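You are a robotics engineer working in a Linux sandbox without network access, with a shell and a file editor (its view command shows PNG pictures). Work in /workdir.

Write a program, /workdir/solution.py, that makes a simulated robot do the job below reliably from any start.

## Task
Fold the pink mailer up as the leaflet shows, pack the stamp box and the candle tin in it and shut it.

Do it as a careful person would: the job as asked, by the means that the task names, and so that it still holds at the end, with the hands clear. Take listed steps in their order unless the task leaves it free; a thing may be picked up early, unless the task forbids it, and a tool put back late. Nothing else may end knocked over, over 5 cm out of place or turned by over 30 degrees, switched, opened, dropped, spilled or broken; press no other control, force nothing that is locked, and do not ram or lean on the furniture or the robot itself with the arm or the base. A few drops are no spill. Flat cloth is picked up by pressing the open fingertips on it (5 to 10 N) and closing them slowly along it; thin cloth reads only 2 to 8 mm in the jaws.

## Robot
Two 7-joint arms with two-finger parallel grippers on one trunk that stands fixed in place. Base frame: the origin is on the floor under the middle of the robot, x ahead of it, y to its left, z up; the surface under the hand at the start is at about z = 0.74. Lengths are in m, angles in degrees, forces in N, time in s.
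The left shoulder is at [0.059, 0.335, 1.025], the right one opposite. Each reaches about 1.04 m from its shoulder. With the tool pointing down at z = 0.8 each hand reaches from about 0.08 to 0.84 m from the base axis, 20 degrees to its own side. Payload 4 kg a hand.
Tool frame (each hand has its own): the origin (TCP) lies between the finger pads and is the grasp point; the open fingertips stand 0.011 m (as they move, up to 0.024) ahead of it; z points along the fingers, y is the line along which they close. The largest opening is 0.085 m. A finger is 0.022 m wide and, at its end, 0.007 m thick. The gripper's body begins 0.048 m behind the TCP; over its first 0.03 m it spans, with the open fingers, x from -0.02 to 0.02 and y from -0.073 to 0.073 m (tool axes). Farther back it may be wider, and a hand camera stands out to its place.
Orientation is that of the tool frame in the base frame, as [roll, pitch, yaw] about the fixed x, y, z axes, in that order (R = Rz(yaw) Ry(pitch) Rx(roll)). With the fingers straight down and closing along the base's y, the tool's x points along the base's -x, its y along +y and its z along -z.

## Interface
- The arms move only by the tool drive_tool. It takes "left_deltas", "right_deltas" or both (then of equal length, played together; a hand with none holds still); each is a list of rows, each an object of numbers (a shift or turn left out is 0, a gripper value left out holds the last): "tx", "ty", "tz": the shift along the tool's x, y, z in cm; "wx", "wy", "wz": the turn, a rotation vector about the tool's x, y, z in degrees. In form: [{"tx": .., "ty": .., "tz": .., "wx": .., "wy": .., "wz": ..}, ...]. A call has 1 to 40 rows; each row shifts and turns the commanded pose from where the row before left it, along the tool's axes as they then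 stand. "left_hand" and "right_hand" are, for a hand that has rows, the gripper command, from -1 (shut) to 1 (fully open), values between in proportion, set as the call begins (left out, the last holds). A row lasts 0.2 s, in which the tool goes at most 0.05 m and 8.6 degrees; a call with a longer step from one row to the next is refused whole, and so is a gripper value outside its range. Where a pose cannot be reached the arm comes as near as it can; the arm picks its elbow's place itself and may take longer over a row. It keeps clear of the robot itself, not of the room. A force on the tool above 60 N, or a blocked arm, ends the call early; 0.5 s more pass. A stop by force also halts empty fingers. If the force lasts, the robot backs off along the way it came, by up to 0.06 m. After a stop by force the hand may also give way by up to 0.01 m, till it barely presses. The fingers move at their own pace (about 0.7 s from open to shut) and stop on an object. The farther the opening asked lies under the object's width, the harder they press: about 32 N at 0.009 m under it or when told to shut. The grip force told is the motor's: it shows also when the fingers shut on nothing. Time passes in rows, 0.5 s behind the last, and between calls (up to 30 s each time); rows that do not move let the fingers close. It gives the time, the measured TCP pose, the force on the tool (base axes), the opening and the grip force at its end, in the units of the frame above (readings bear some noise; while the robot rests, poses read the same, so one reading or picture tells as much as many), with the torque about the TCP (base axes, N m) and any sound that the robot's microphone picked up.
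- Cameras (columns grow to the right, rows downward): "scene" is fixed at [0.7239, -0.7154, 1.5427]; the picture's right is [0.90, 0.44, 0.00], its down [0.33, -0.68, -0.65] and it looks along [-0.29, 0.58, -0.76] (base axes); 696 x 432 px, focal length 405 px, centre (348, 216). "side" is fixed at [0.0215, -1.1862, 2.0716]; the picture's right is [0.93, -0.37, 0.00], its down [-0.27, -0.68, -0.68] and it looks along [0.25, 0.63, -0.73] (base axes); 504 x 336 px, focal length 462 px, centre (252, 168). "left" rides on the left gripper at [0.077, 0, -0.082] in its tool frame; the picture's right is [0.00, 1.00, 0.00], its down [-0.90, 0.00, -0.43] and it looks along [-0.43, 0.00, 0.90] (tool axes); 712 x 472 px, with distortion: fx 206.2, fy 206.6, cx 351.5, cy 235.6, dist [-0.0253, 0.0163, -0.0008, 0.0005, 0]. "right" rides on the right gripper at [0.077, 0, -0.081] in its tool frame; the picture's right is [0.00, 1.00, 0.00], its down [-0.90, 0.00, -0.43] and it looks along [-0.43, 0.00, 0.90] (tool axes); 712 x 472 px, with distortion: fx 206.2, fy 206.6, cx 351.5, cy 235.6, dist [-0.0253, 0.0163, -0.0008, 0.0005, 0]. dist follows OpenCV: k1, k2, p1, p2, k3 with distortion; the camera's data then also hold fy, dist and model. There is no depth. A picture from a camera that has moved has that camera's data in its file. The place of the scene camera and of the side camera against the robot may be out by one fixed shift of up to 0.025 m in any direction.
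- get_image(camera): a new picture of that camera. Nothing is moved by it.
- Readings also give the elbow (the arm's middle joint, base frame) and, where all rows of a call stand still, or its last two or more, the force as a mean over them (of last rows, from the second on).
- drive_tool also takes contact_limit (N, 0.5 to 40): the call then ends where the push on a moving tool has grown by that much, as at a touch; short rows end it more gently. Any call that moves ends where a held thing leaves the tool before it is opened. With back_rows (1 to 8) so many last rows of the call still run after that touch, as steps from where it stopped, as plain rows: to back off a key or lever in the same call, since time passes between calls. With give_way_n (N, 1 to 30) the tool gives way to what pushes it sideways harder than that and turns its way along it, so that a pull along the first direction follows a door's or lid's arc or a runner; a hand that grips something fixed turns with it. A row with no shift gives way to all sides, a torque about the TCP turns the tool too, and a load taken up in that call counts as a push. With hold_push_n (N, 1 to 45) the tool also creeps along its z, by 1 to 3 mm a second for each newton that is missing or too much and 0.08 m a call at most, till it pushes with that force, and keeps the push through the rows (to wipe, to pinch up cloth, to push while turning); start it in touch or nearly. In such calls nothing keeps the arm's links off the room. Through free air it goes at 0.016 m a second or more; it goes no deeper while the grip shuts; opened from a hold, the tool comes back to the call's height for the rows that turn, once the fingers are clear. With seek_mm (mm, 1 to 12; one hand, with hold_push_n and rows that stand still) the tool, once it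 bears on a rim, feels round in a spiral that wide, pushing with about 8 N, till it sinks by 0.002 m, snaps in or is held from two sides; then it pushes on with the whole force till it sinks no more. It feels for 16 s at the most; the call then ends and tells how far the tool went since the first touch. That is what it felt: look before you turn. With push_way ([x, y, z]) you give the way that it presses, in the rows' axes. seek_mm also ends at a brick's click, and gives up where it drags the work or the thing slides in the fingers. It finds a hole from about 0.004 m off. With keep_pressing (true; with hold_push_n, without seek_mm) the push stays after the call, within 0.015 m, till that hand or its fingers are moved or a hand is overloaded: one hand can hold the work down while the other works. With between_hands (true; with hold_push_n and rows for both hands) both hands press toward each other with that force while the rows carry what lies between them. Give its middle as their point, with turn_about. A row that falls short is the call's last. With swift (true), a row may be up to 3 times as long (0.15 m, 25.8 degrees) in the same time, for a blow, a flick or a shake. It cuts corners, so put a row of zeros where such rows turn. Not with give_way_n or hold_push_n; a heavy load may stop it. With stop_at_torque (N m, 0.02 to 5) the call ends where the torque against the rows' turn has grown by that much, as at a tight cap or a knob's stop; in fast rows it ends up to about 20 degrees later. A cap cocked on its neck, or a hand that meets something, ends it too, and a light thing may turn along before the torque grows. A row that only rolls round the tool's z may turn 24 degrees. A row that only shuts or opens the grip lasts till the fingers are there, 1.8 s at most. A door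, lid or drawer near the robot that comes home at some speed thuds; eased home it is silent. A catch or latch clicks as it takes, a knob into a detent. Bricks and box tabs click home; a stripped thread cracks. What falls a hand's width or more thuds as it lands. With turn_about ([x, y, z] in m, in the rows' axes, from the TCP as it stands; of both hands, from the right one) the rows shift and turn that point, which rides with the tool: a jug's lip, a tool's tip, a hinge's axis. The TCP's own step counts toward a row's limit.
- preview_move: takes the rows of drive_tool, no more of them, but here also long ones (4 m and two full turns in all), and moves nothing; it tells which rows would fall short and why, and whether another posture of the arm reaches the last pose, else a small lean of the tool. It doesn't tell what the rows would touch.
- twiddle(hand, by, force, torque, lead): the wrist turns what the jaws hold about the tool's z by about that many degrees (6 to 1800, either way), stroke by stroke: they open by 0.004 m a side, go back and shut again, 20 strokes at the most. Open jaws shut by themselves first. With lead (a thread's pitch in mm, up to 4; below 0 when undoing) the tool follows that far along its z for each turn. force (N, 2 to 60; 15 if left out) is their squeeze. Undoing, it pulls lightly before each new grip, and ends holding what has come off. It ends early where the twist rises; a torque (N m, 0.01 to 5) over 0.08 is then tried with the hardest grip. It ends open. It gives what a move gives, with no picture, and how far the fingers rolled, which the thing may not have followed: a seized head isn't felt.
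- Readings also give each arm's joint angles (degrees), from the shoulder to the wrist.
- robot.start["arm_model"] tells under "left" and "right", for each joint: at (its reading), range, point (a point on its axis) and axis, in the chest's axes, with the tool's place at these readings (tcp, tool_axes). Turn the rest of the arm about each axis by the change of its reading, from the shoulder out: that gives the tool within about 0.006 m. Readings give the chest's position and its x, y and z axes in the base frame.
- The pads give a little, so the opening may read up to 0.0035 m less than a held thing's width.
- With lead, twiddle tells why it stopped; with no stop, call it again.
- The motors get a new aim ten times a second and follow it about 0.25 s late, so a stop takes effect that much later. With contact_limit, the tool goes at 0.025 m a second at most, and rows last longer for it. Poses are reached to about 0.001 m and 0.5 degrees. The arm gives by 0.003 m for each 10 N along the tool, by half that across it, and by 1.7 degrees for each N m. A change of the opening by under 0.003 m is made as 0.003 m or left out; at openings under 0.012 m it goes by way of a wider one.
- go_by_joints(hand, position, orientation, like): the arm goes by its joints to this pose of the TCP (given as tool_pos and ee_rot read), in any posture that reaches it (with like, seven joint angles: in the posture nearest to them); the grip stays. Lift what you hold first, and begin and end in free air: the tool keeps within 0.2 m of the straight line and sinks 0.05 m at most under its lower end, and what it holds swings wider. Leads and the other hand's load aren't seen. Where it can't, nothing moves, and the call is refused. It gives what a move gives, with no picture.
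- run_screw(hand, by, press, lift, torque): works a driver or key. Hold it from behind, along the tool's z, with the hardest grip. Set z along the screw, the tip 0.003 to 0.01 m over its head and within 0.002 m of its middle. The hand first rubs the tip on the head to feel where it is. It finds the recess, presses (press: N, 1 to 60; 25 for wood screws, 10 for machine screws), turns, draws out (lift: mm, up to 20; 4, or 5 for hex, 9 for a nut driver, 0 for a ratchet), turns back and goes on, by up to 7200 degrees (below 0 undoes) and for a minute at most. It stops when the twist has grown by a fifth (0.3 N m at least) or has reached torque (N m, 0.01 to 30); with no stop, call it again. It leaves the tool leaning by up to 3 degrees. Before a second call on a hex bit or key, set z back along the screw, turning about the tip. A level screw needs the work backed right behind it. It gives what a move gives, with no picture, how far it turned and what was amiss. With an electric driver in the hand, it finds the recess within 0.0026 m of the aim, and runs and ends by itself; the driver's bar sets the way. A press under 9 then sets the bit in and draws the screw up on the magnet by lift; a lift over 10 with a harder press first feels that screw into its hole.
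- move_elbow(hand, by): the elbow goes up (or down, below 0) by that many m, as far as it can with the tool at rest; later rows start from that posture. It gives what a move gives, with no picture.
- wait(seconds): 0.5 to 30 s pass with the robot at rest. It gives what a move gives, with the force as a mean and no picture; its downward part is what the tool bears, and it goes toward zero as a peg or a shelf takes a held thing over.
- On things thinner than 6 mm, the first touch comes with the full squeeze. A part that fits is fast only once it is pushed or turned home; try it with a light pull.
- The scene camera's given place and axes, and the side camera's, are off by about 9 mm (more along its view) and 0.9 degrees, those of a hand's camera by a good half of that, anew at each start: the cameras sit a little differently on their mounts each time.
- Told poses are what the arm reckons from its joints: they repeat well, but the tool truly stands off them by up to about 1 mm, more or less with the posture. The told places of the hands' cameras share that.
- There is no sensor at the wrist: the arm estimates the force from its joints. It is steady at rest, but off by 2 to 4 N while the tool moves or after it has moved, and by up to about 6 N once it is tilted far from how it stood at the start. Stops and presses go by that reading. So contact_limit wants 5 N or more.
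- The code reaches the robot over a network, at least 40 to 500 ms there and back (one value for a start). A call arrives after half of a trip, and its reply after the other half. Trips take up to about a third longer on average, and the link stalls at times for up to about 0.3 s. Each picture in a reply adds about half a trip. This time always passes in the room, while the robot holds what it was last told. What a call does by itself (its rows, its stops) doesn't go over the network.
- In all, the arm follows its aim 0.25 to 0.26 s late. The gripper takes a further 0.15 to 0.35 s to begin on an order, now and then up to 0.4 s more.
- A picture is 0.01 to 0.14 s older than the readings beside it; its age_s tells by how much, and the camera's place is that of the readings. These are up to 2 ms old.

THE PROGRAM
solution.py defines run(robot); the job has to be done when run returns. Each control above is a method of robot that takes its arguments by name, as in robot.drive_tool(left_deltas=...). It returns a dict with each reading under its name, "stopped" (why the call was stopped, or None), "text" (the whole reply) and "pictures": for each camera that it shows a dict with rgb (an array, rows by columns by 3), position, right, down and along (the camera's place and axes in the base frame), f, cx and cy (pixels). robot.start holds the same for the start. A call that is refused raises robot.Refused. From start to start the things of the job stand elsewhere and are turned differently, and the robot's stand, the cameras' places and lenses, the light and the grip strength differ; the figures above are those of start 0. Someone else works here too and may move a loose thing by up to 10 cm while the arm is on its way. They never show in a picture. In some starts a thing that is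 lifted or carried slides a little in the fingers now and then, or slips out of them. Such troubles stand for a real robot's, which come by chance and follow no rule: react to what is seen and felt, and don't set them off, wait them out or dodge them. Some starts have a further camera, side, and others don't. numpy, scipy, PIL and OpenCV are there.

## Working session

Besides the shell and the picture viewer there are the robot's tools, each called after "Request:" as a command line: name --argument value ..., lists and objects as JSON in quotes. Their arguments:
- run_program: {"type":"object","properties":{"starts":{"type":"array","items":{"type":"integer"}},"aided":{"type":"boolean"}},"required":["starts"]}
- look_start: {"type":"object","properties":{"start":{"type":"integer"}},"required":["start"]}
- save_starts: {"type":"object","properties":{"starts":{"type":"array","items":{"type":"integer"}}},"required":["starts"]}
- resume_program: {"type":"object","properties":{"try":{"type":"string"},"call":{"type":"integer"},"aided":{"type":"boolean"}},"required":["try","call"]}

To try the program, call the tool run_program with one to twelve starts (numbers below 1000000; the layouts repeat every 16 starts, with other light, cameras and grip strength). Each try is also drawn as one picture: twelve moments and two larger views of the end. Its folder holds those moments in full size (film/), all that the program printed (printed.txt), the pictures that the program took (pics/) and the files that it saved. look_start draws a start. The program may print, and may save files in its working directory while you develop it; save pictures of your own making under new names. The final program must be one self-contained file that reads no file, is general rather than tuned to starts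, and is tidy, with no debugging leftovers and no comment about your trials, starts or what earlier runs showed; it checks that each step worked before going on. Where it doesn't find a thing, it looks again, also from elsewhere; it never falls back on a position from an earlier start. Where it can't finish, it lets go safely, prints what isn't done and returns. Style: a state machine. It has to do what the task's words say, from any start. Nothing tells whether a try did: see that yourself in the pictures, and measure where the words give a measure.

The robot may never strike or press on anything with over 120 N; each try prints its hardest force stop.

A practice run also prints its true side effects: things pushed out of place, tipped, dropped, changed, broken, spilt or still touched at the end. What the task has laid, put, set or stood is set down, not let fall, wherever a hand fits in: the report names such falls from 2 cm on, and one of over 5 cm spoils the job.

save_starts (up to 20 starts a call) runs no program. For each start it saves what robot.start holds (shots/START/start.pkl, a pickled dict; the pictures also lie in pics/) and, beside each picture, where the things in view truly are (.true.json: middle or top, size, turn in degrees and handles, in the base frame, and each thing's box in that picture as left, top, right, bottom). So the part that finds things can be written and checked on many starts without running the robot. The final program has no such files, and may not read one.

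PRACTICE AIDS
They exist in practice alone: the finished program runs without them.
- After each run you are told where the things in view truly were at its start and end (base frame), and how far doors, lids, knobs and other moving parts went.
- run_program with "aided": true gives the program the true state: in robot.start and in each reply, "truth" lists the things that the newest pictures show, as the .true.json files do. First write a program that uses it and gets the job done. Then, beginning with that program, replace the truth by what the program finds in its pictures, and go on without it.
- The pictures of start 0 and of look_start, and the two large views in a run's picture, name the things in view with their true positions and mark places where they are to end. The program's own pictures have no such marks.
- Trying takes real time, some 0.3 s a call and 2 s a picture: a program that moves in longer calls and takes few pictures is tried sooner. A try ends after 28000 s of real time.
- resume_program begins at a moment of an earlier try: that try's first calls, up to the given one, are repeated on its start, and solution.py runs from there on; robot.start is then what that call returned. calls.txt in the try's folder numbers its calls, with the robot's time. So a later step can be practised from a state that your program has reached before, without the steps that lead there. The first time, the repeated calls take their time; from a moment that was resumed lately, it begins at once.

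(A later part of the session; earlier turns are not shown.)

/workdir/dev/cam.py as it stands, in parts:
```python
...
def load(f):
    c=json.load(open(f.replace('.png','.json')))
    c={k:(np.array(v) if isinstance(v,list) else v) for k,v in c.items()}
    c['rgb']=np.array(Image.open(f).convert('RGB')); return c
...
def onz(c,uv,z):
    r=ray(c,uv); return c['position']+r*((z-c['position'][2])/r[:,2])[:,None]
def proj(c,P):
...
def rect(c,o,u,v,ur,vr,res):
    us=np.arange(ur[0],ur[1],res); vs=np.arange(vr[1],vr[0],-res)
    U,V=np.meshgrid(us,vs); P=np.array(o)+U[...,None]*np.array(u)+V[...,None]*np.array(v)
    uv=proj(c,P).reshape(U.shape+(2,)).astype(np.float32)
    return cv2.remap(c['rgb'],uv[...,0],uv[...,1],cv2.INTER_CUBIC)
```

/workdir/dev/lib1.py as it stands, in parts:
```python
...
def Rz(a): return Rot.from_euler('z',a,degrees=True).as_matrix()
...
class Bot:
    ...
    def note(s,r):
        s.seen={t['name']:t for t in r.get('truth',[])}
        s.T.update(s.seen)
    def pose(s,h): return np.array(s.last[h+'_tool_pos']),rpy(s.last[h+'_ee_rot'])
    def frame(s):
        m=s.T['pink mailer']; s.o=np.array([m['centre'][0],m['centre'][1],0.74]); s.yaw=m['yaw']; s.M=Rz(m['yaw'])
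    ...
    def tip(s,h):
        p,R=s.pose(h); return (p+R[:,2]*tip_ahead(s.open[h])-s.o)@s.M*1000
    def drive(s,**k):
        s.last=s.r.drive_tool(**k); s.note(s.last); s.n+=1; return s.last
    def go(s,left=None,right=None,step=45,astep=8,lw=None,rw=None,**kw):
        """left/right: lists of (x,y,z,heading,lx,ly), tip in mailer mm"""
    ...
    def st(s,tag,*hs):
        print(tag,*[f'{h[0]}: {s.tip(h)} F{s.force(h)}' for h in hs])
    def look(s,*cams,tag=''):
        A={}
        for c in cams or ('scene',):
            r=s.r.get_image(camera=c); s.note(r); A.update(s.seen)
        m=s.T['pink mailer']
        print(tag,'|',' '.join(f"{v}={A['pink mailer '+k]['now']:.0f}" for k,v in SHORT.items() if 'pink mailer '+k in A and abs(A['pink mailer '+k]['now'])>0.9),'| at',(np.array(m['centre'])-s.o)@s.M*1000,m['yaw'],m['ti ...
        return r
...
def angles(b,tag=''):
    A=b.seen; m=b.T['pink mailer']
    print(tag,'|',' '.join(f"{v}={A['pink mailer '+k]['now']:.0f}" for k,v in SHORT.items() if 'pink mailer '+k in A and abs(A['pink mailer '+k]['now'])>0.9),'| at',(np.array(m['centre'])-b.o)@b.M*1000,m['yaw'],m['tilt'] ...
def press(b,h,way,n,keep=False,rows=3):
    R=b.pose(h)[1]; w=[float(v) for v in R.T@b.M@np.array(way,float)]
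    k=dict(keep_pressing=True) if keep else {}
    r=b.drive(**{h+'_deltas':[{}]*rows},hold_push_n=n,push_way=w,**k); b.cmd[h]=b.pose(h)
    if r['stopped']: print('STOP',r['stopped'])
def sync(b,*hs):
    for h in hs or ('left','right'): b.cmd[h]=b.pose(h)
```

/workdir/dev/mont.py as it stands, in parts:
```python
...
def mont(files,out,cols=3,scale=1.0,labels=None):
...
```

Request:
run_program --starts '[7]' --aided true

```text
start 7: the program ran to its end; ended at 136 s after 43 calls; force stops 0; side effects: order box is still touched; picture: runs/013_start7/film.png
truly, at the start (base frame, m): pink mailer middle [0.481, 0.04, 0.741], turned -74.0 degrees; stamp box middle [0.653, -0.24, 0.751], turned 98.0 degrees; pink mailer inside top [0.485, 0.042, 0.743], turned -74.0 degrees; candle tin middle [0.374, 0.282, 0.753], turned 38.0 degrees; pink mailer left inner wall middle [0.426, 0.226, 0.741], turned to -0.0 degrees (shut 90.0, open 0.0); pink mailer left wall top middle [0.436, 0.194, 0.741], turned to -0.0 degrees (shut 90.0, open 0.0); pink mailer left back ear middle [0.527, 0.171, 0.741], turned to 0.0 degrees (shut 90.0, open 0.0); pink mailer left outer wall middle [0.446, 0.16, 0.741], turned to -0.0 degrees (shut 90.0, open 0.0); pink mailer left lid wing middle [0.609, 0.187, 0.741], turned to 0.0 degrees (shut 90.0, open 0.0); pink mailer left front ear middle [0.371, 0.126, 0.741], turned to -0.0 degrees (shut 90.0, open 0.0); pink mailer back wall middle [0.56, 0.064, 0.741], turned to -0.0 degrees (shut 90.0, open 0.0); pink mailer lid middle [0.639, 0.087, 0.741], turned to -0.0 degrees (shut 90.0, open 0.0); pink mailer tuck flap middle [0.713, 0.109, 0.741], turned to -0.0 degrees (shut 90.0, open 0.0); pink mailer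 front wall middle [0.401, 0.017, 0.741], turned to 0.0 degrees (shut 90.0, open 0.0)
truly, at the end (base frame, m): pink mailer middle [0.486, 0.04, 0.741], turned -73.0 degrees; stamp box middle [0.653, -0.24, 0.751], turned 98.0 degrees; pink mailer inside top [0.49, 0.041, 0.743], turned -73.0 degrees; candle tin middle [0.374, 0.282, 0.753], turned 38.0 degrees; pink mailer left back ear middle [0.532, 0.171, 0.742], turned to 0.0 degrees (shut 90.0, open 0.0); pink mailer left outer wall middle [0.451, 0.16, 0.742], turned to 0.0 degrees (shut 90.0, open 0.0); pink mailer back wall middle [0.566, 0.064, 0.742], turned to 0.0 degrees (shut 90.0, open 0.0); pink mailer right front ear middle [0.463, -0.084, 0.771], turned to -13.0 degrees (shut 90.0, open 0.0); pink mailer front wall middle [0.436, 0.025, 0.773], turned to 87.5 degrees (shut 90.0, open 0.0); pink mailer left front ear middle [0.399, 0.131, 0.771], turned to -13.0 degrees (shut 90.0, open 0.0); pink mailer left wall top middle [0.441, 0.193, 0.742], turned to -0.0 degrees (shut 90.0, open 0.0); pink mailer left inner wall middle [0.431, 0.226, 0.742], turned to -0.0 degrees (shut 90.0, open 0.0); pink mailer left lid wing middle [0.614, 0.188, 0.742], turned to 0.0 degrees (shut 90.0, open 0.0); pink mailer right outer wall middle [0.522, -0.08, 0.742], turned to 0.0 degrees (shut 90.0, open 0.0); pink mailer lid middle [0.644, 0.087, 0.742], turned to -0.0 degrees (shut 90.0, open 0.0); pink mailer right wall top middle [0.532, -0.113, 0.742], turned to -0.0 degrees (shut 90.0, open 0.0)
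truly, parts that move: pink mailer left inner wall turns from 90 (shut) to 0 (open) degrees: -0 at the start, -0 to -0 on the way, -0 at the end; pink mailer left wall top turns from 90 (shut) to 0 (open) degrees: -0 at the start, -0 to -0 on the way, -0 at the end; pink mailer left back ear turns from 90 (shut) to 0 (open) degrees: 0 at the start, 0 to 0 on the way, 0 at the end; pink mailer left outer wall turns from 90 (shut) to 0 (open) degrees: -0 at the start, -0 to -0 on the way, 0 at the end; pink mailer left lid wing turns from 90 (shut) to 0 (open) degrees: 0 at the start, 0 to 0 on the way, 0 at the end; pink mailer left front ear turns from 90 (shut) to 0 (open) degrees: -0 at the start, -27.9 to -0 on the way, -13 at the end; pink mailer back wall turns from 90 (shut) to 0 (open) degrees: -0 at the start, -0 to -0 on the way, 0 at the end; pink mailer lid turns from 90 (shut) to 0 (open) degrees: -0 at the start, -0 to -0 on the way, -0 at the end
 |  | at [0. 0. 1.] -74.0 0
hold l: [-49.5  29.1   7.3] F[-6.6 -5.5 40.7]
12.7
air r: [ -40.  -131.4    6. ] F[-0.2 -0.9  2.3]
touch r: [ -40.3 -131.6   -0.2] F[ 0.4 -0.5  0.6]
edge r: [ -40.4 -122.8   -0.1] F[  1.6 -15.3   8.9] l: [-49.3  31.7   7.1] F[-5.5 -3.  40.2]
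 |  | at [-0.4  2.2  1. ] -74.0 0
(10, 11) r: [ -39.8 -122.     5.3] F[  1.5 -10.2   2.3]
 | F=5 | at [-0.1  3.2  1. ] -74.0 0
(15, 11) r: [ -39.8 -121.2   10.4] F[ 1.3 -9.3  1.8]
 | F=10 | at [-0.1  3.2  1. ] -74.0 0
(20, 11) r: [ -39.8 -120.    15. ] F[  0.3 -10.    0.9]
 | F=14 | at [-0.1  3.2  1. ] -74.0 0
(25, 11) r: [ -39.6 -118.7   19. ] F[  0.6 -12.2   0.7]
 | F=18 | at [0.1 4.1 1. ] -74.0 0
(30, 11) r: [ -39.4 -117.8   22.8] F[  1.2 -13.1   1.2]
 | F=21 | at [0.1 4.1 1. ] -74.0 0
(40, 10) r: [ -39.8 -112.6   32.8] F[  0.8 -14.    4. ]
 | F=31 | at [0.1 4.1 1. ] -74.0 0
(50, 9) r: [ -39.7 -106.1   42.2] F[  3.1 -12.1   7.7]
 | F=42 | at [0.1 4.1 1. ] -74.0 0
(60, 8) r: [-40.1 -97.4  49.8] F[  2.6 -12.2  11.1]
 | F=52 | at [0.1 4.1 1. ] -74.0 0
(70, 6) r: [-39.7 -87.1  56.9] F[ 0.3 -8.2 10.3]
 | F=64 | at [0.1 4.1 1. ] -74.0 0
released | F=29 | at [0.1 4.1 1. ] -74.0 0
 | F=29 | at [0.1 4.1 1. ] -74.0 0
a90 r: [ 60.2 -64.   51.9] F[-0.3  0.2  1.4]
 | F=30 | at [0.1 4.1 1. ] -74.0 0
rel | F=22 | at [0.1 4.1 1. ] -74.0 0
5s | F=22 | at [0.1 4.1 1. ] -74.0 0
a90 r: [ 59.3 -63.7  52.1] F[-1.3 -4.3  2.8]
 | F=86 | at [0.1 4.1 1. ] -74.0 0
rel | F=49 | at [1.4 4.8 1. ] -73.0 0
5s | F=49 | at [1.4 4.8 1. ] -73.0 0
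a110 r: [ 59.6 -44.3  49.8] F[-1.2 -3.5  3.2]
 | F=106 | at [1.4 4.8 1. ] -73.0 0
rel | F=54 | at [1.4 4.8 1. ] -73.0 0
5s | F=54 | at [1.4 4.8 1. ] -73.0 0
a130 r: [ 59.4 -27.4  41.1] F[-0.6 -1.3  3.9]
 | F=128 | at [1.4 4.8 1. ] -73.0 0
rel | F=65 | at [1.4 4.8 1. ] -73.0 0
5s | F=65 | at [1.4 4.8 1. ] -73.0 0
a150 r: [ 59.5 -18.   31.1] F[ 1.4 -9.3 12.4]
 | F=144 lfe=-18 rfe=-18 | at [1.4 4.8 1. ] -73.0 0
rel | F=75 lfe=-7 rfe=-7 | at [1.4 4.8 1. ] -73.0 0
5s | F=75 lfe=-7 rfe=-7 | at [1.4 4.8 1. ] -73.0 0
a150 r: [ 59.5 -17.4  30.2] F[ 1.4 -9.5  9.5]
 | F=145 lfe=-21 rfe=-21 | at [1.4 4.8 1. ] -73.0 0
rel | F=88 lfe=-13 rfe=-13 | at [1.4 4.8 1. ] -73.0 0
5s | F=88 lfe=-13 rfe=-13 | at [1.4 4.8 1. ] -73.0 0
```

```bash
cd /workdir
sed -n 20,43p runs/013_start7/calls.txt | tr '\n' ';'
cat dev/lib1.py > solution.py; cat >> solution.py <<'E'
def run(robot):
    b=Bot(robot); b.frame(); b.head['right']=-164; b.head['left']=106
    R=(-90,0,0); X=60; y0=-125.4; z=0
    def P(a,pen=0,dz=0):
        t=np.radians(a)
        if a<=90: return (X,y0+63-(63-pen)*np.cos(t)-1.3*np.sin(t),z+(63)*np.sin(t)-dz,*R)
        return (X,y0+63-52*np.cos(t)-1.3*np.sin(t),z+1.3+52*np.sin(t)-1.3*np.cos(t),*R)
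    b.st('start','right'); angles(b)
    for a,w in [(130,0),(130,0),(130,0),(130,5),(130,10),(130,30),(130,60)]:
        b.go(right=[P(70,0,10),P(90,0,10)]+[P(t) for t in range(100,a+1,10)],step=12); b.st(f'a{a} {w}','right'); angles(b)
        while w>0: b.last=robot.wait(seconds=min(w,30)); w-=30; b.st('w','right')
        b.go(right=[P(t) for t in range(a,91,-10)]+[P(90,0,10),P(60,0,10),P(40,-3,12)],step=14);angles(b,'rel')
    b.note(robot.wait(seconds=30)); angles(b,'30s')
    b.note(robot.wait(seconds=30)); angles(b,'60s')
E
```

```text
20 32.4 s get_image;21 32.6 s get_image;22 36.2 s drive_tool;23 38.2 s drive_tool;24 39.8 s drive_tool;25 42.9 s drive_tool;26 48.5 s wait;27 51.5 s drive_tool;28 62.1 s wait;29 64.5 s drive_tool;30 70.2 s wait;31 74.0 s drive_tool;32 76.8 s drive_tool;33 82.3 s wait;34 87.0 s drive_tool;35 90.2 s drive_tool;36 95.8 s wait;37 101.2 s drive_tool;38 104.8 s drive_tool;39 110.4 s wait;40 115.8 s drive_tool;41 126.4 s wait;42 130.0 s drive_tool;43 135.8 s wait;
```

Request:
resume_program --try "runs/013_start7" --call 36 --aided true

```text
start 7: the program ran to its end; ended at 301 s after 21 calls; force stops 0; side effects: order box is still touched; picture: runs/014_start7/film.png
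truly, at the start (base frame, m): pink mailer middle [0.481, 0.04, 0.741], turned -74.0 degrees; stamp box middle [0.653, -0.24, 0.751], turned 98.0 degrees; pink mailer inside top [0.485, 0.042, 0.743], turned -74.0 degrees; candle tin middle [0.374, 0.282, 0.753], turned 38.0 degrees; pink mailer left inner wall middle [0.426, 0.226, 0.741], turned to -0.0 degrees (shut 90.0, open 0.0); pink mailer left wall top middle [0.436, 0.194, 0.741], turned to -0.0 degrees (shut 90.0, open 0.0); pink mailer left back ear middle [0.527, 0.171, 0.741], turned to 0.0 degrees (shut 90.0, open 0.0); pink mailer left outer wall middle [0.446, 0.16, 0.741], turned to -0.0 degrees (shut 90.0, open 0.0); pink mailer left lid wing middle [0.609, 0.187, 0.741], turned to 0.0 degrees (shut 90.0, open 0.0); pink mailer left front ear middle [0.371, 0.126, 0.741], turned to -0.0 degrees (shut 90.0, open 0.0); pink mailer back wall middle [0.56, 0.064, 0.741], turned to -0.0 degrees (shut 90.0, open 0.0); pink mailer lid middle [0.639, 0.087, 0.741], turned to -0.0 degrees (shut 90.0, open 0.0); pink mailer tuck flap middle [0.713, 0.109, 0.741], turned to -0.0 degrees (shut 90.0, open 0.0); pink mailer front wall middle [0.401, 0.017, 0.741], turned to 0.0 degrees (shut 90.0, open 0.0)
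truly, at the end (base frame, m): pink mailer middle [0.487, 0.039, 0.741], turned -73.0 degrees; stamp box middle [0.653, -0.24, 0.751], turned 98.0 degrees; pink mailer inside top [0.491, 0.04, 0.743], turned -73.0 degrees; candle tin middle [0.374, 0.282, 0.753], turned 38.0 degrees; pink mailer left back ear middle [0.533, 0.17, 0.742], turned to 0.0 degrees (shut 90.0, open 0.0); pink mailer left outer wall middle [0.451, 0.159, 0.742], turned to 0.0 degrees (shut 90.0, open 0.0); pink mailer right front ear middle [0.463, -0.086, 0.771], turned to 0.0 degrees (shut 90.0, open 0.0); pink mailer back wall middle [0.567, 0.063, 0.741], turned to 0.0 degrees (shut 90.0, open 0.0); pink mailer front wall middle [0.43, 0.022, 0.772], turned to 75.7 degrees (shut 90.0, open 0.0); pink mailer left front ear middle [0.398, 0.13, 0.771], turned to 0.0 degrees (shut 90.0, open 0.0); pink mailer left wall top middle [0.441, 0.192, 0.742], turned to -0.0 degrees (shut 90.0, open 0.0); pink mailer left inner wall middle [0.431, 0.225, 0.742], turned to -0.0 degrees (shut 90.0, open 0.0); pink mailer left lid wing middle [0.614, 0.187, 0.741], turned to 0.0 degrees (shut 90.0, open 0.0); pink mailer right outer wall middle [0.523, -0.081, 0.742], turned to 0.1 degrees (shut 90.0, open 0.0); pink mailer lid middle [0.644, 0.086, 0.742], turned to -0.0 degrees (shut 90.0, open 0.0); pink mailer right wall top middle [0.533, -0.114, 0.742], turned to -0.0 degrees (shut 90.0, open 0.0)
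truly, parts that move: pink mailer left inner wall turns from 90 (shut) to 0 (open) degrees: -0 at the start, -0 to -0 on the way, -0 at the end; pink mailer left wall top turns from 90 (shut) to 0 (open) degrees: -0 at the start, -0 to -0 on the way, -0 at the end; pink mailer left back ear turns from 90 (shut) to 0 (open) degrees: 0 at the start, 0 to 0 on the way, 0 at the end; pink mailer left outer wall turns from 90 (shut) to 0 (open) degrees: -0 at the start, -0 to -0 on the way, 0 at the end; pink mailer left lid wing turns from 90 (shut) to 0 (open) degrees: 0 at the start, 0 to 0 on the way, 0 at the end; pink mailer left front ear turns from 90 (shut) to 0 (open) degrees: -0 at the start, -0 to -0 on the way, 0 at the end; pink mailer back wall turns from 90 (shut) to 0 (open) degrees: -0 at the start, -0 to -0 on the way, 0 at the end; pink mailer lid turns from 90 (shut) to 0 (open) degrees: -0 at the start, -0 to -0 on the way, -0 at the end
start r: [  57.  -122.8   17.5] F[0.5 0.9 0.9]
 | F=65 | at [0. 0. 1.] -73.0 0
a130 0 r: [ 59.  -31.4  42. ] F[-0.4 -2.1  2.4]
 | F=129 | at [0. 0. 1.] -73.0 0
rel | F=68 | at [0. 0. 1.] -73.0 0
a130 0 r: [ 59.  -30.9  41.7] F[-0.1 -3.5  2.5]
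 | F=130 | at [0. 0. 1.] -73.0 0
rel | F=71 | at [0. 0. 1.] -73.0 0
a130 0 r: [ 59.1 -31.1  41.8] F[ 0.9 -1.4  1.2]
 | F=130 | at [0. 0. 1.] -73.0 0
rel | F=72 | at [0. 0. 1.] -73.0 0
a130 5 r: [ 59.2 -30.7  41.8] F[-0.2 -1.7  2.5]
 | F=130 | at [0. 0. 1.] -73.0 0
w r: [ 59.1 -31.3  42.4] F[-0.5 -0.9  3.1]
rel | F=76 | at [0. 0. 1.] -73.0 0
a130 10 r: [ 58.8 -31.3  42. ] F[ 0.8 -1.2  2.1]
 | F=129 | at [0. 0. 1.] -73.0 0
w r: [ 58.6 -31.5  42.3] F[ 1.4 -0.9  2.2]
rel | F=76 | at [0. 0. 1.] -73.0 0
a130 30 r: [ 59.1 -31.5  42.5] F[ 0.5 -0.5  2.6]
 | F=129 | at [0. 0. 1.] -73.0 0
w r: [ 59.2 -31.5  42.4] F[ 0.6 -1.1  1.4]
rel | F=76 | at [0. 0. 1.] -73.0 0
a130 60 r: [ 58.8 -31.4  42.4] F[-1.1 -2.   2.7]
 | F=129 | at [0. 0. 1.] -73.0 0
w r: [ 59.2 -31.4  42.9] F[-1.1 -1.1  2.9]
w r: [ 59.2 -31.4  42.9] F[-0.7 -0.8  3.2]
rel | F=76 | at [1.2 0.7 1. ] -73.0 0
30s | F=76 | at [1.2 0.7 1. ] -73.0 0
60s | F=76 | at [1.2 0.7 1. ] -73.0 0
```

```bash
cd /workdir
python3 - <<'E'
import sys; sys.path.insert(0,'dev')
from cam import *; from mont import mont
import pickle
from scipy.spatial.transform import Rotation as Rot
ims=[]
for s,h in [(13,'right'),(6,'left'),(14,'right'),(4,'right')]:
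    c=load(f'shots/{s}/pics/000_scene.png'); d=pickle.load(open(f'shots/{s}/start.pkl','rb'))
    p=np.array(d[h+'_tool_pos']); R=Rot.from_euler('xyz',d[h+'_ee_rot'],degrees=True).as_matrix()
    im=rect(c,p,R[:,0],-R[:,2],(-.14,.16),(-.04,.33),0.0007)
    for x in range(-100,151,50):
        px=int((x+140)/.7); cv2.line(im,(px,0),(px,600),(0,255,255)); cv2.putText(im,str(x),(px,20),0,.4,(255,0,0))
    for y in range(0,301,50):
        px=int((330-y)/.7); cv2.line(im,(0,px),(500,px),(0,255,255)); cv2.putText(im,str(y),(3,px),0,.4,(255,0,0))
    ims.append(Image.fromarray(im))
mont(ims,'dev/m.png',4)
ims=[]
for s in range(16):
    a=load(f'shots/{s}/pics/000_left.png');b=load(f'shots/{s}/pics/000_right.png')
    A=[rect(c,[0,0,.74],[0,-1,0],[1,0,0],(-.65,.65),(.1,1.0),0.003) for c in (a,b)]
    m=int((0.65-(a['position'][1]+b['position'][1])/2)/.003); im=A[1].copy(); im[:,:m]=A[0][:,:m]
    for x in (.3,.8): px=int((1-x)/.003); cv2.line(im,(0,px),(500,px),(0,255,255))
    ims.append(Image.fromarray(im))
mont(ims,'dev/m2.png',4)
E
```

```text
(no output)
```

View /workdir/dev/m.png

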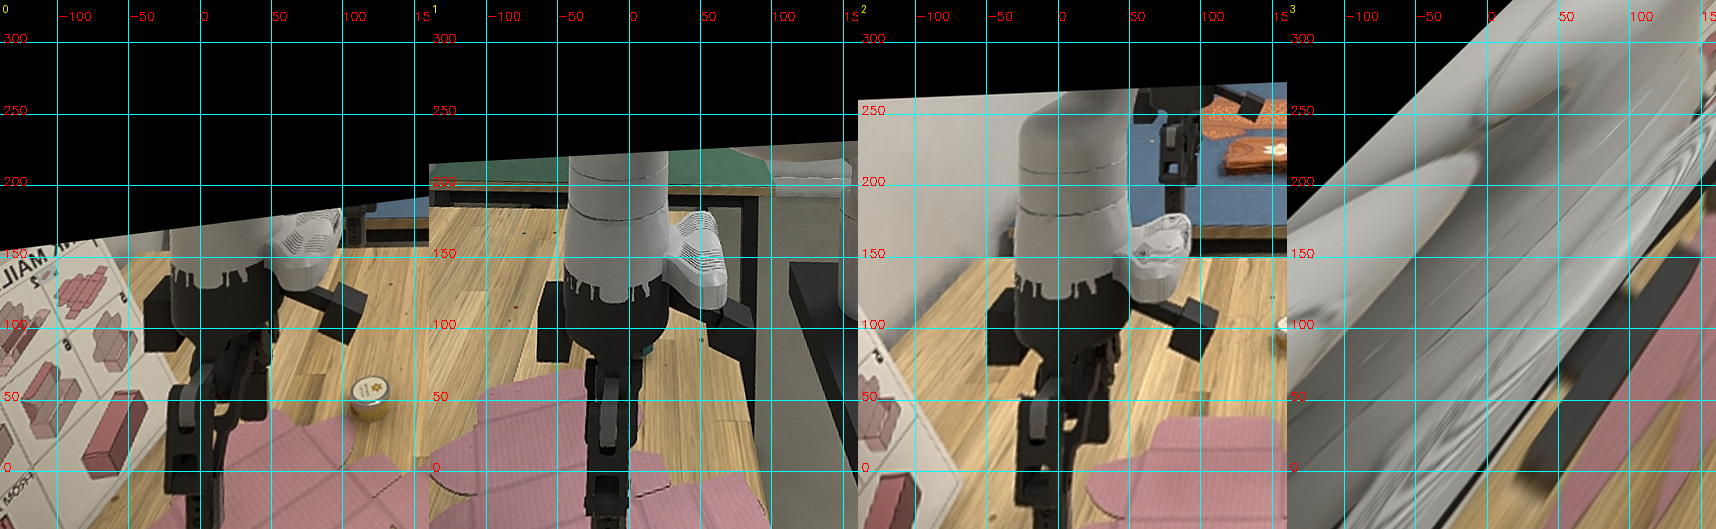

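View /workdir/dev/m2.png

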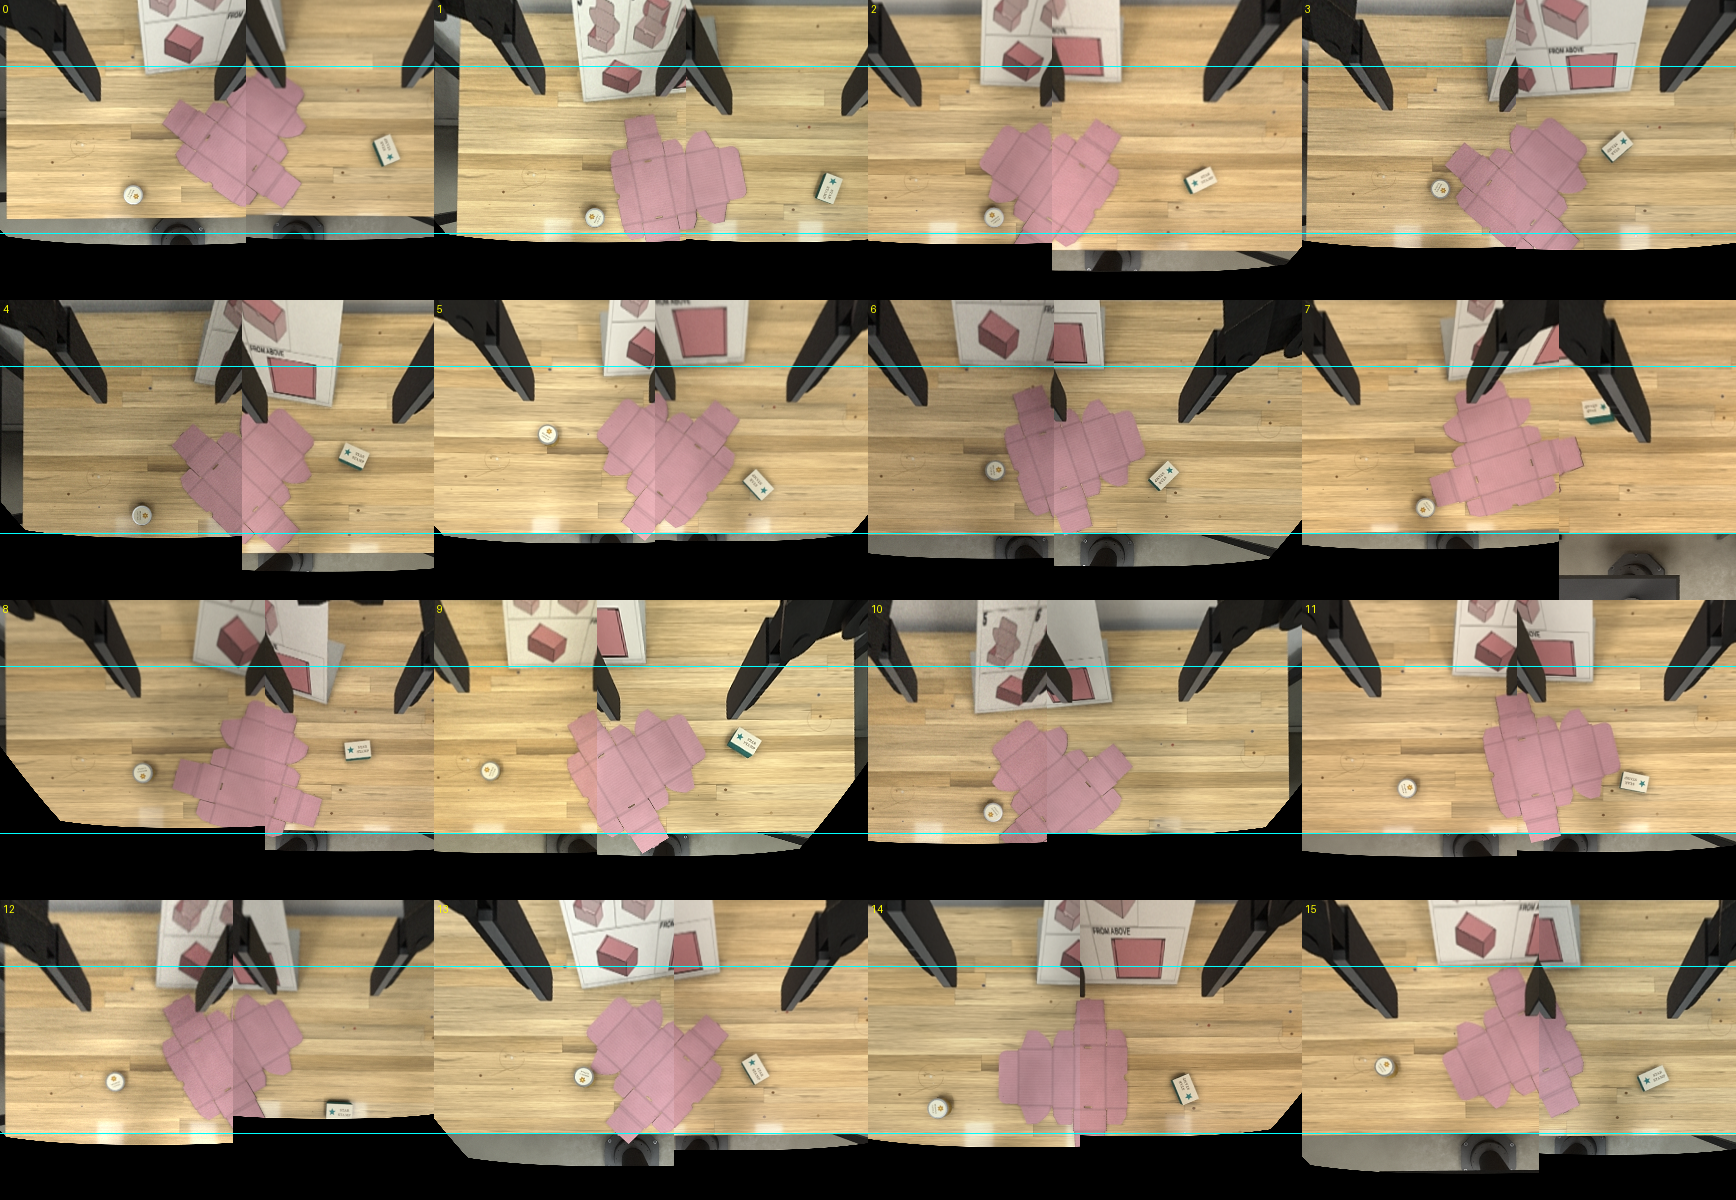

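```bash
cd /workdir
cat dev/lib1.py > solution.py; cat >> solution.py <<'E'
def drag(b,cx,cy,yaw,ptsL,ptsR,n=12):
    V=(90,0,0)
    b.go(left=[(*ptsL,60,*V),(*ptsL,10,*V)],right=[(*ptsR,60,*V),(*ptsR,10,*V)]); sync(b)
    b.drive(left_deltas=[{}]*3,right_deltas=[{}]*3,hold_push_n=n); sync(b); b.st('pressed','left','right')
    z=[b.tip(h)[2] for h in ('left','right')]
    d=(np.array([cx,cy,.74])-b.o)@b.M*1000; da=yaw-b.yaw
    P=[[(*(d*t+Rz(da*t)@[*p,0])[:2],zz,90+da*t,0,0) for t in np.linspace(0,1,6)[1:]] for p,zz in zip((ptsL,ptsR),z)]
    b.go(left=P[0],right=P[1],step=8,hold_push_n=n); b.st('dragged','left','right'); angles(b); print(d,da)
    b.go(left=[(*P[0][-1][:2],60,*P[0][-1][3:])],right=[(*P[1][-1][:2],60,*P[1][-1][3:])]); sync(b); b.frame()
def run(robot):
    b=Bot(robot); b.frame()
    b.go(left=[(-200,0,250,90,0,0)],right=[(200,0,250,90,0,0)],lw=0,rw=0); sync(b)
    b.look('left','right')
    drag(b,0.42,-0.03,-90,(-190,0),(190,0))
    print(b.o,b.yaw,b.last['text'])
    L=(180,-30,-10); R=(-90,0,0); X=-20
    b.go(left=[(-25,0,100,*L),(-25,0,12,*L)],right=[(X,250,120,*R)]); sync(b)
    press(b,'left',(0,0,-1),35,True,8); b.st('hold','left')
    b.go(right=[(X,288,40,*R),(X,288,6,*R)]); sync(b,'right'); b.st('air','right')
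    b.go(right=[(X,288,-5,*R)],contact_limit=6,step=1); b.st('touch','right')
    z=b.tip('right')[2]
    b.look('right','left')
    def P(a,pen):
        t=np.radians(a); return (X,51.5+11+(218.5-pen)*np.cos(t),z+(218.5-pen)*np.sin(t),*R)
    for a,pen in [(0,0),(0,4),(5,4.5),(10,5),(15,6),(20,7),(25,7),(30,7),(40,7),(50,6),(20,0),(5,-10)]:
        b.go(right=[P(a,pen)],step=6); b.st((a,pen),'right'); angles(b)
E
```

```text
(no output)
```

Request:
run_program --starts '[7]' --aided true

```text
start 7: the program ran to its end; ended at 65 s after 28 calls; force stops 0; side effects: none; picture: runs/015_start7/film.png
truly, at the start (base frame, m): pink mailer middle [0.481, 0.04, 0.741], turned -74.0 degrees; stamp box middle [0.653, -0.24, 0.751], turned 98.0 degrees; pink mailer inside top [0.485, 0.042, 0.743], turned -74.0 degrees; candle tin middle [0.374, 0.282, 0.753], turned 38.0 degrees; pink mailer left inner wall middle [0.426, 0.226, 0.741], turned to -0.0 degrees (shut 90.0, open 0.0); pink mailer left wall top middle [0.436, 0.194, 0.741], turned to -0.0 degrees (shut 90.0, open 0.0); pink mailer left back ear middle [0.527, 0.171, 0.741], turned to 0.0 degrees (shut 90.0, open 0.0); pink mailer left outer wall middle [0.446, 0.16, 0.741], turned to -0.0 degrees (shut 90.0, open 0.0); pink mailer left lid wing middle [0.609, 0.187, 0.741], turned to 0.0 degrees (shut 90.0, open 0.0); pink mailer left front ear middle [0.371, 0.126, 0.741], turned to -0.0 degrees (shut 90.0, open 0.0); pink mailer back wall middle [0.56, 0.064, 0.741], turned to -0.0 degrees (shut 90.0, open 0.0); pink mailer lid middle [0.639, 0.087, 0.741], turned to -0.0 degrees (shut 90.0, open 0.0); pink mailer tuck flap middle [0.713, 0.109, 0.741], turned to -0.0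 degrees (shut 90.0, open 0.0); pink mailer front wall middle [0.401, 0.017, 0.741], turned to 0.0 degrees (shut 90.0, open 0.0)
truly, at the end (base frame, m): pink mailer middle [0.431, -0.021, 0.742], turned -87.0 degrees; stamp box middle [0.653, -0.24, 0.751], turned 98.0 degrees; pink mailer inside top [0.435, -0.021, 0.743], turned -87.0 degrees; candle tin middle [0.374, 0.282, 0.753], turned 38.0 degrees; pink mailer left outer wall middle [0.424, 0.104, 0.742], turned to 0.0 degrees (shut 90.0, open 0.0); pink mailer front wall middle [0.349, -0.026, 0.742], turned to 0.0 degrees (shut 90.0, open 0.0); pink mailer back wall middle [0.514, -0.017, 0.742], turned to -0.0 degrees (shut 90.0, open 0.0); pink mailer left front ear middle [0.344, 0.087, 0.742], turned to 0.0 degrees (shut 90.0, open 0.0); pink mailer tuck flap middle [0.673, -0.008, 0.742], turned to -0.0 degrees (shut 90.0, open 0.0); pink mailer left back ear middle [0.507, 0.096, 0.742], turned to 0.0 degrees (shut 90.0, open 0.0); pink mailer left wall top middle [0.423, 0.138, 0.742], turned to -0.0 degrees (shut 90.0, open 0.0); pink mailer lid middle [0.595, -0.012, 0.742], turned to 0.0 degrees (shut 90.0, open 0.0); pink mailer left lid wing middle [0.59, 0.093, 0.742], turned to 0.0 degrees (shut 90.0, open 0.0); pink mailer left inner wall middle [0.421, 0.172, 0.742], turned to 0.0 degrees (shut 90.0, open 0.0); pink mailer right outer wall middle [0.438, -0.146, 0.742], turned to 0.0 degrees (shut 90.0, open 0.0); pink mailer right front ear middle [0.356, -0.138, 0.742], turned to 0.0 degrees (shut 90.0, open 0.0)
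truly, parts that move: pink mailer left inner wall turns from 90 (shut) to 0 (open) degrees: -0 at the start, -0 to 0.1 on the way, 0 at the end; pink mailer left wall top turns from 90 (shut) to 0 (open) degrees: -0 at the start, -0.1 to -0 on the way, -0 at the end; pink mailer left back ear turns from 90 (shut) to 0 (open) degrees: 0 at the start, 0 to 0 on the way, 0 at the end; pink mailer left outer wall turns from 90 (shut) to 0 (open) degrees: -0 at the start, -0 to -0 on the way, 0 at the end; pink mailer left lid wing turns from 90 (shut) to 0 (open) degrees: 0 at the start, 0 to 0 on the way, 0 at the end; pink mailer left front ear turns from 90 (shut) to 0 (open) degrees: -0 at the start, -0 to -0 on the way, 0 at the end; pink mailer back wall turns from 90 (shut) to 0 (open) degrees: -0 at the start, -0 to -0 on the way, -0 at the end; pink mailer lid turns from 90 (shut) to 0 (open) degrees: -0 at the start, -0 to -0 on the way, 0 at the end
les: [3.0, 30.8, -19.2, 117.4, 17.7, 35.0, -34.5]
right_elbow: [0.2731, -0.325, 1.3869]
left joints allow a turn about the tool's z of: [270.0, -210.0]
right joints allow a turn about the tool's z of: [220.0, -260.0]
chest position: [0.0, 0.0001, 1.0248]
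chest axes: [[1.0, 0.0, 0.0], [0.0, 1.0, 0.0], [0.0, 0.0, 1.0]]
SHORT left 86.5 4.4 [4.8, 31.3, -31.6, 122.1, -20.6, 6.9, -100.7]
SHORT right 22.4 11.0 [44.1, 76.0, 93.1, 33.5, -84.7, 103.8, -175.5]
hold l: [-31.8  -0.1  49.3] F[ 0.5 -1.1  0.2]
SHORT right 113.1 10.5 [44.7, 78.5, 100.6, 35.4, -92.2, 104.8, -175.1]
air r: [ -7.8 237.7 106.4] F[ 0.1 -0.8  0.6]
SHORT right 62.4 14.2 [47.8, 83.0, 89.0, 35.2, -85.4, 92.7, -175.5]
touch r: [-53.4 241.3  17.7] F[-1.3 -0.7  1.9]
 |  | at [0. 0. 2.] -87.0 0
SHORT right 51.4 13.7 [47.7, 83.0, 88.9, 35.4, -85.3, 92.7, -175.8]
(0, 0) r: [-52.1 241.6  17.4] F[-0.9 -0.3  1.4]
 |  | at [0. 0. 2.] -87.0 0
SHORT right 47.7 13.6 [47.7, 83.0, 88.9, 35.3, -85.3, 92.7, -175.8]
(0, 4) r: [-51.5 241.9  17.5] F[-0.8 -0.3  1.3]
 |  | at [0. 0. 2.] -87.0 0
SHORT right 49.0 13.2 [48.2, 82.8, 88.9, 37.0, -85.4, 92.3, -175.1]
(5, 4.5) r: [-50.2 242.1  18.8] F[ 0.4 -0.1  0.5]
 |  | at [0. 0. 2.] -87.0 0
SHORT right 55.0 13.2 [48.0, 82.9, 88.9, 36.7, -85.3, 92.3, -175.2]
(10, 5) r: [-48.7 243.3  18.9] F[-0.8  0.7  1.3]
 |  | at [0. 0. 2.] -87.0 0
SHORT right 64.4 12.8 [48.1, 83.2, 90.7, 37.1, -86.9, 93.0, -175.4]
(15, 6) r: [-47.9 242.9  20.6] F[-0.1 -0.9  1.9]
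 |  | at [0. 0. 2.] -87.0 0
SHORT right 75.0 12.7 [48.1, 83.0, 90.6, 37.4, -86.8, 93.1, -175.2]
(20, 7) r: [-46.4 242.9  22.5] F[ 1.2 -0.2  2.3]
 |  | at [0. 0. 2.] -87.0 0
SHORT right 87.6 12.8 [48.1, 83.8, 93.9, 37.2, -89.8, 94.6, -175.3]
(25, 7) r: [-46.5 242.7  24.5] F[ 0.2 -0.1  1.3]
 |  | at [0. 0. 2.] -87.0 0
SHORT right 48.9 10.4 [49.8, 79.8, 97.6, 40.9, -90.2, 99.9, -175.3]
(30, 7) r: [-40.5 229.4  82.3] F[-0.4  0.   1. ]
 |  | at [0. 0. 2.] -87.0 0
SHORT right 72.1 10.5 [50.0, 79.6, 97.7, 41.1, -90.0, 100.0, -175.3]
(40, 7) r: [-41.3 228.1  84.6] F[-1.4  0.1  1.1]
 |  | at [0. 0. 2.] -87.0 0
SHORT right 95.8 10.4 [50.2, 79.1, 97.7, 41.6, -89.6, 100.4, -175.0]
(50, 6) r: [-40.1 226.2  90.4] F[-1.3 -0.7  1.9]
 |  | at [0. 0. 2.] -87.0 0
SHORT right 47.1 10.4 [50.3, 78.4, 95.5, 41.7, -87.4, 99.5, -174.9]
(20, 0) r: [-40.1 226.1  90.5] F[-0.8 -0.3  1. ]
 |  | at [0. 0. 2.] -87.0 0
SHORT right 84.8 9.9 [50.2, 78.5, 95.4, 41.6, -87.4, 99.4, -175.4]
(5, -10) r: [-39.3 226.7  89.3] F[-0.  -0.6  1.8]
 |  | at [0. 0. 2.] -87.0 0
```

```bash
cd /workdir; head -12 runs/015_start7/printed.txt | cut -c1-200; grep -n "joint angles" runs/015_start7/printed.txt; cat > dev/kin.py <<'E'
import numpy as np,pickle
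from scipy.spatial.transform import Rotation as Rot
from scipy.optimize import least_squares
AM=pickle.load(open('/workdir/shots/0/start.pkl','rb'))['arm_model']; CH=np.array([0,0,1.025])
def fk(h,q,pts=False):
    m=AM[h]; R=np.eye(3); t=np.zeros(3); P=[];A=[]
    for i in range(7):
        a=np.array(m['axis'][i]); a/=np.linalg.norm(a); p=np.array(m['point'][i])
        P.append(R@p+t+CH); A.append(R@a)
        Q=Rot.from_rotvec(a*np.radians(q[i]-m['at'][i])).as_matrix()
        t=t+R@(p-Q@p); R=R@Q
    p=R@np.array(m['tcp'])+t+CH; T=R@np.array(m['tool_axes']).T
    return (p,T,np.array(P),np.array(A)) if pts else (p,T)
def ik(h,p,R,q0,w=0.002,ref=None):
    lim=np.array(AM[h]['range']); ref=np.array(q0 if ref is None else ref,float)
    def f(q):
        a,T=fk(h,q); return np.r_[(a-p)*10,Rot.from_matrix(R.T@T).as_rotvec()*3,np.radians(q-ref)*w]
    s=least_squares(f,np.clip(q0,lim[:,0]+.1,lim[:,1]-.1),bounds=(lim[:,0],lim[:,1])); return s.x,np.linalg.norm(s.fun[:6])
E
python3 - <<'E'
import sys; sys.path.insert(0,'dev')
from kin import *; from lib1 import *
p,T,P,A=fk('left',[4.8, 31.3, -31.6, 122.1, -20.6, 6.9, -100.7],1); print(p*1000,P*1000)
p,T,P,A=fk('right',[44.1, 76.0, 93.1, 33.5, -84.7, 103.8, -175.5],1); print(p*1000,P*1000)
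E
```

```text
 |  | at [0. 0. 1.] -74.0 0
pressed l: [-190.6    0.6    2.2] F[-1.1 -3.5 15.3] r: [189.2   0.7   2.6] F[-1.  -0.6  7.8]
dragged l: [-133.8  -23.3    2. ] F[-3.9  1.1 10.7] r: [ 231.7 -125.8    2.6] F[-2.1  2.6 10.8]
 |  | at [ 44.2 -63.6   2. ] -87.0 0
[ 50.5 -77.9   0. ] -16.0
[ 0.4 -0.   0.7] -87.0 time: 14.8
left_tool_pos: [0.4187, 0.1582, 0.8201]
left_ee_rot: [179.6, 0.2, -0.1]
left_ft_force: [0.0, -1.8, -1.1]
left_torque: [0.28, -0.11, -0.01]
left_width: 0.0
left_grip_force: 17.6
13:left_joint angles: [4.0, 34.9, -30.0, 112.9, 26.3, 39.0, -50.2]
21:right_joint angles: [3.0, 30.8, -19.2, 117.4, 17.7, 35.0, -34.5]
[425.3  21.6 859.4] [[  60.   330.   896.6]
 [  60.5  335.4 1025. ]
 [ 169.9  332.5 1204.8]
 [ 275.5  318.3 1386.3]
 [ 335.2  215.  1215.3]
 [ 367.1  164.9 1127.5]
 [ 398.6   87.3  982.5]]
[663.2  -1.8 877.4] [[  60.  -330.   896.6]
 [  63.8 -333.9 1025. ]
 [ 214.7 -196.4 1075.9]
 [ 362.7  -53.5 1120.7]
 [ 564.   -18.8 1162.5]
 [ 665.6   -1.5 1186.9]
 [ 664.3   -1.6 1019.4]]
```

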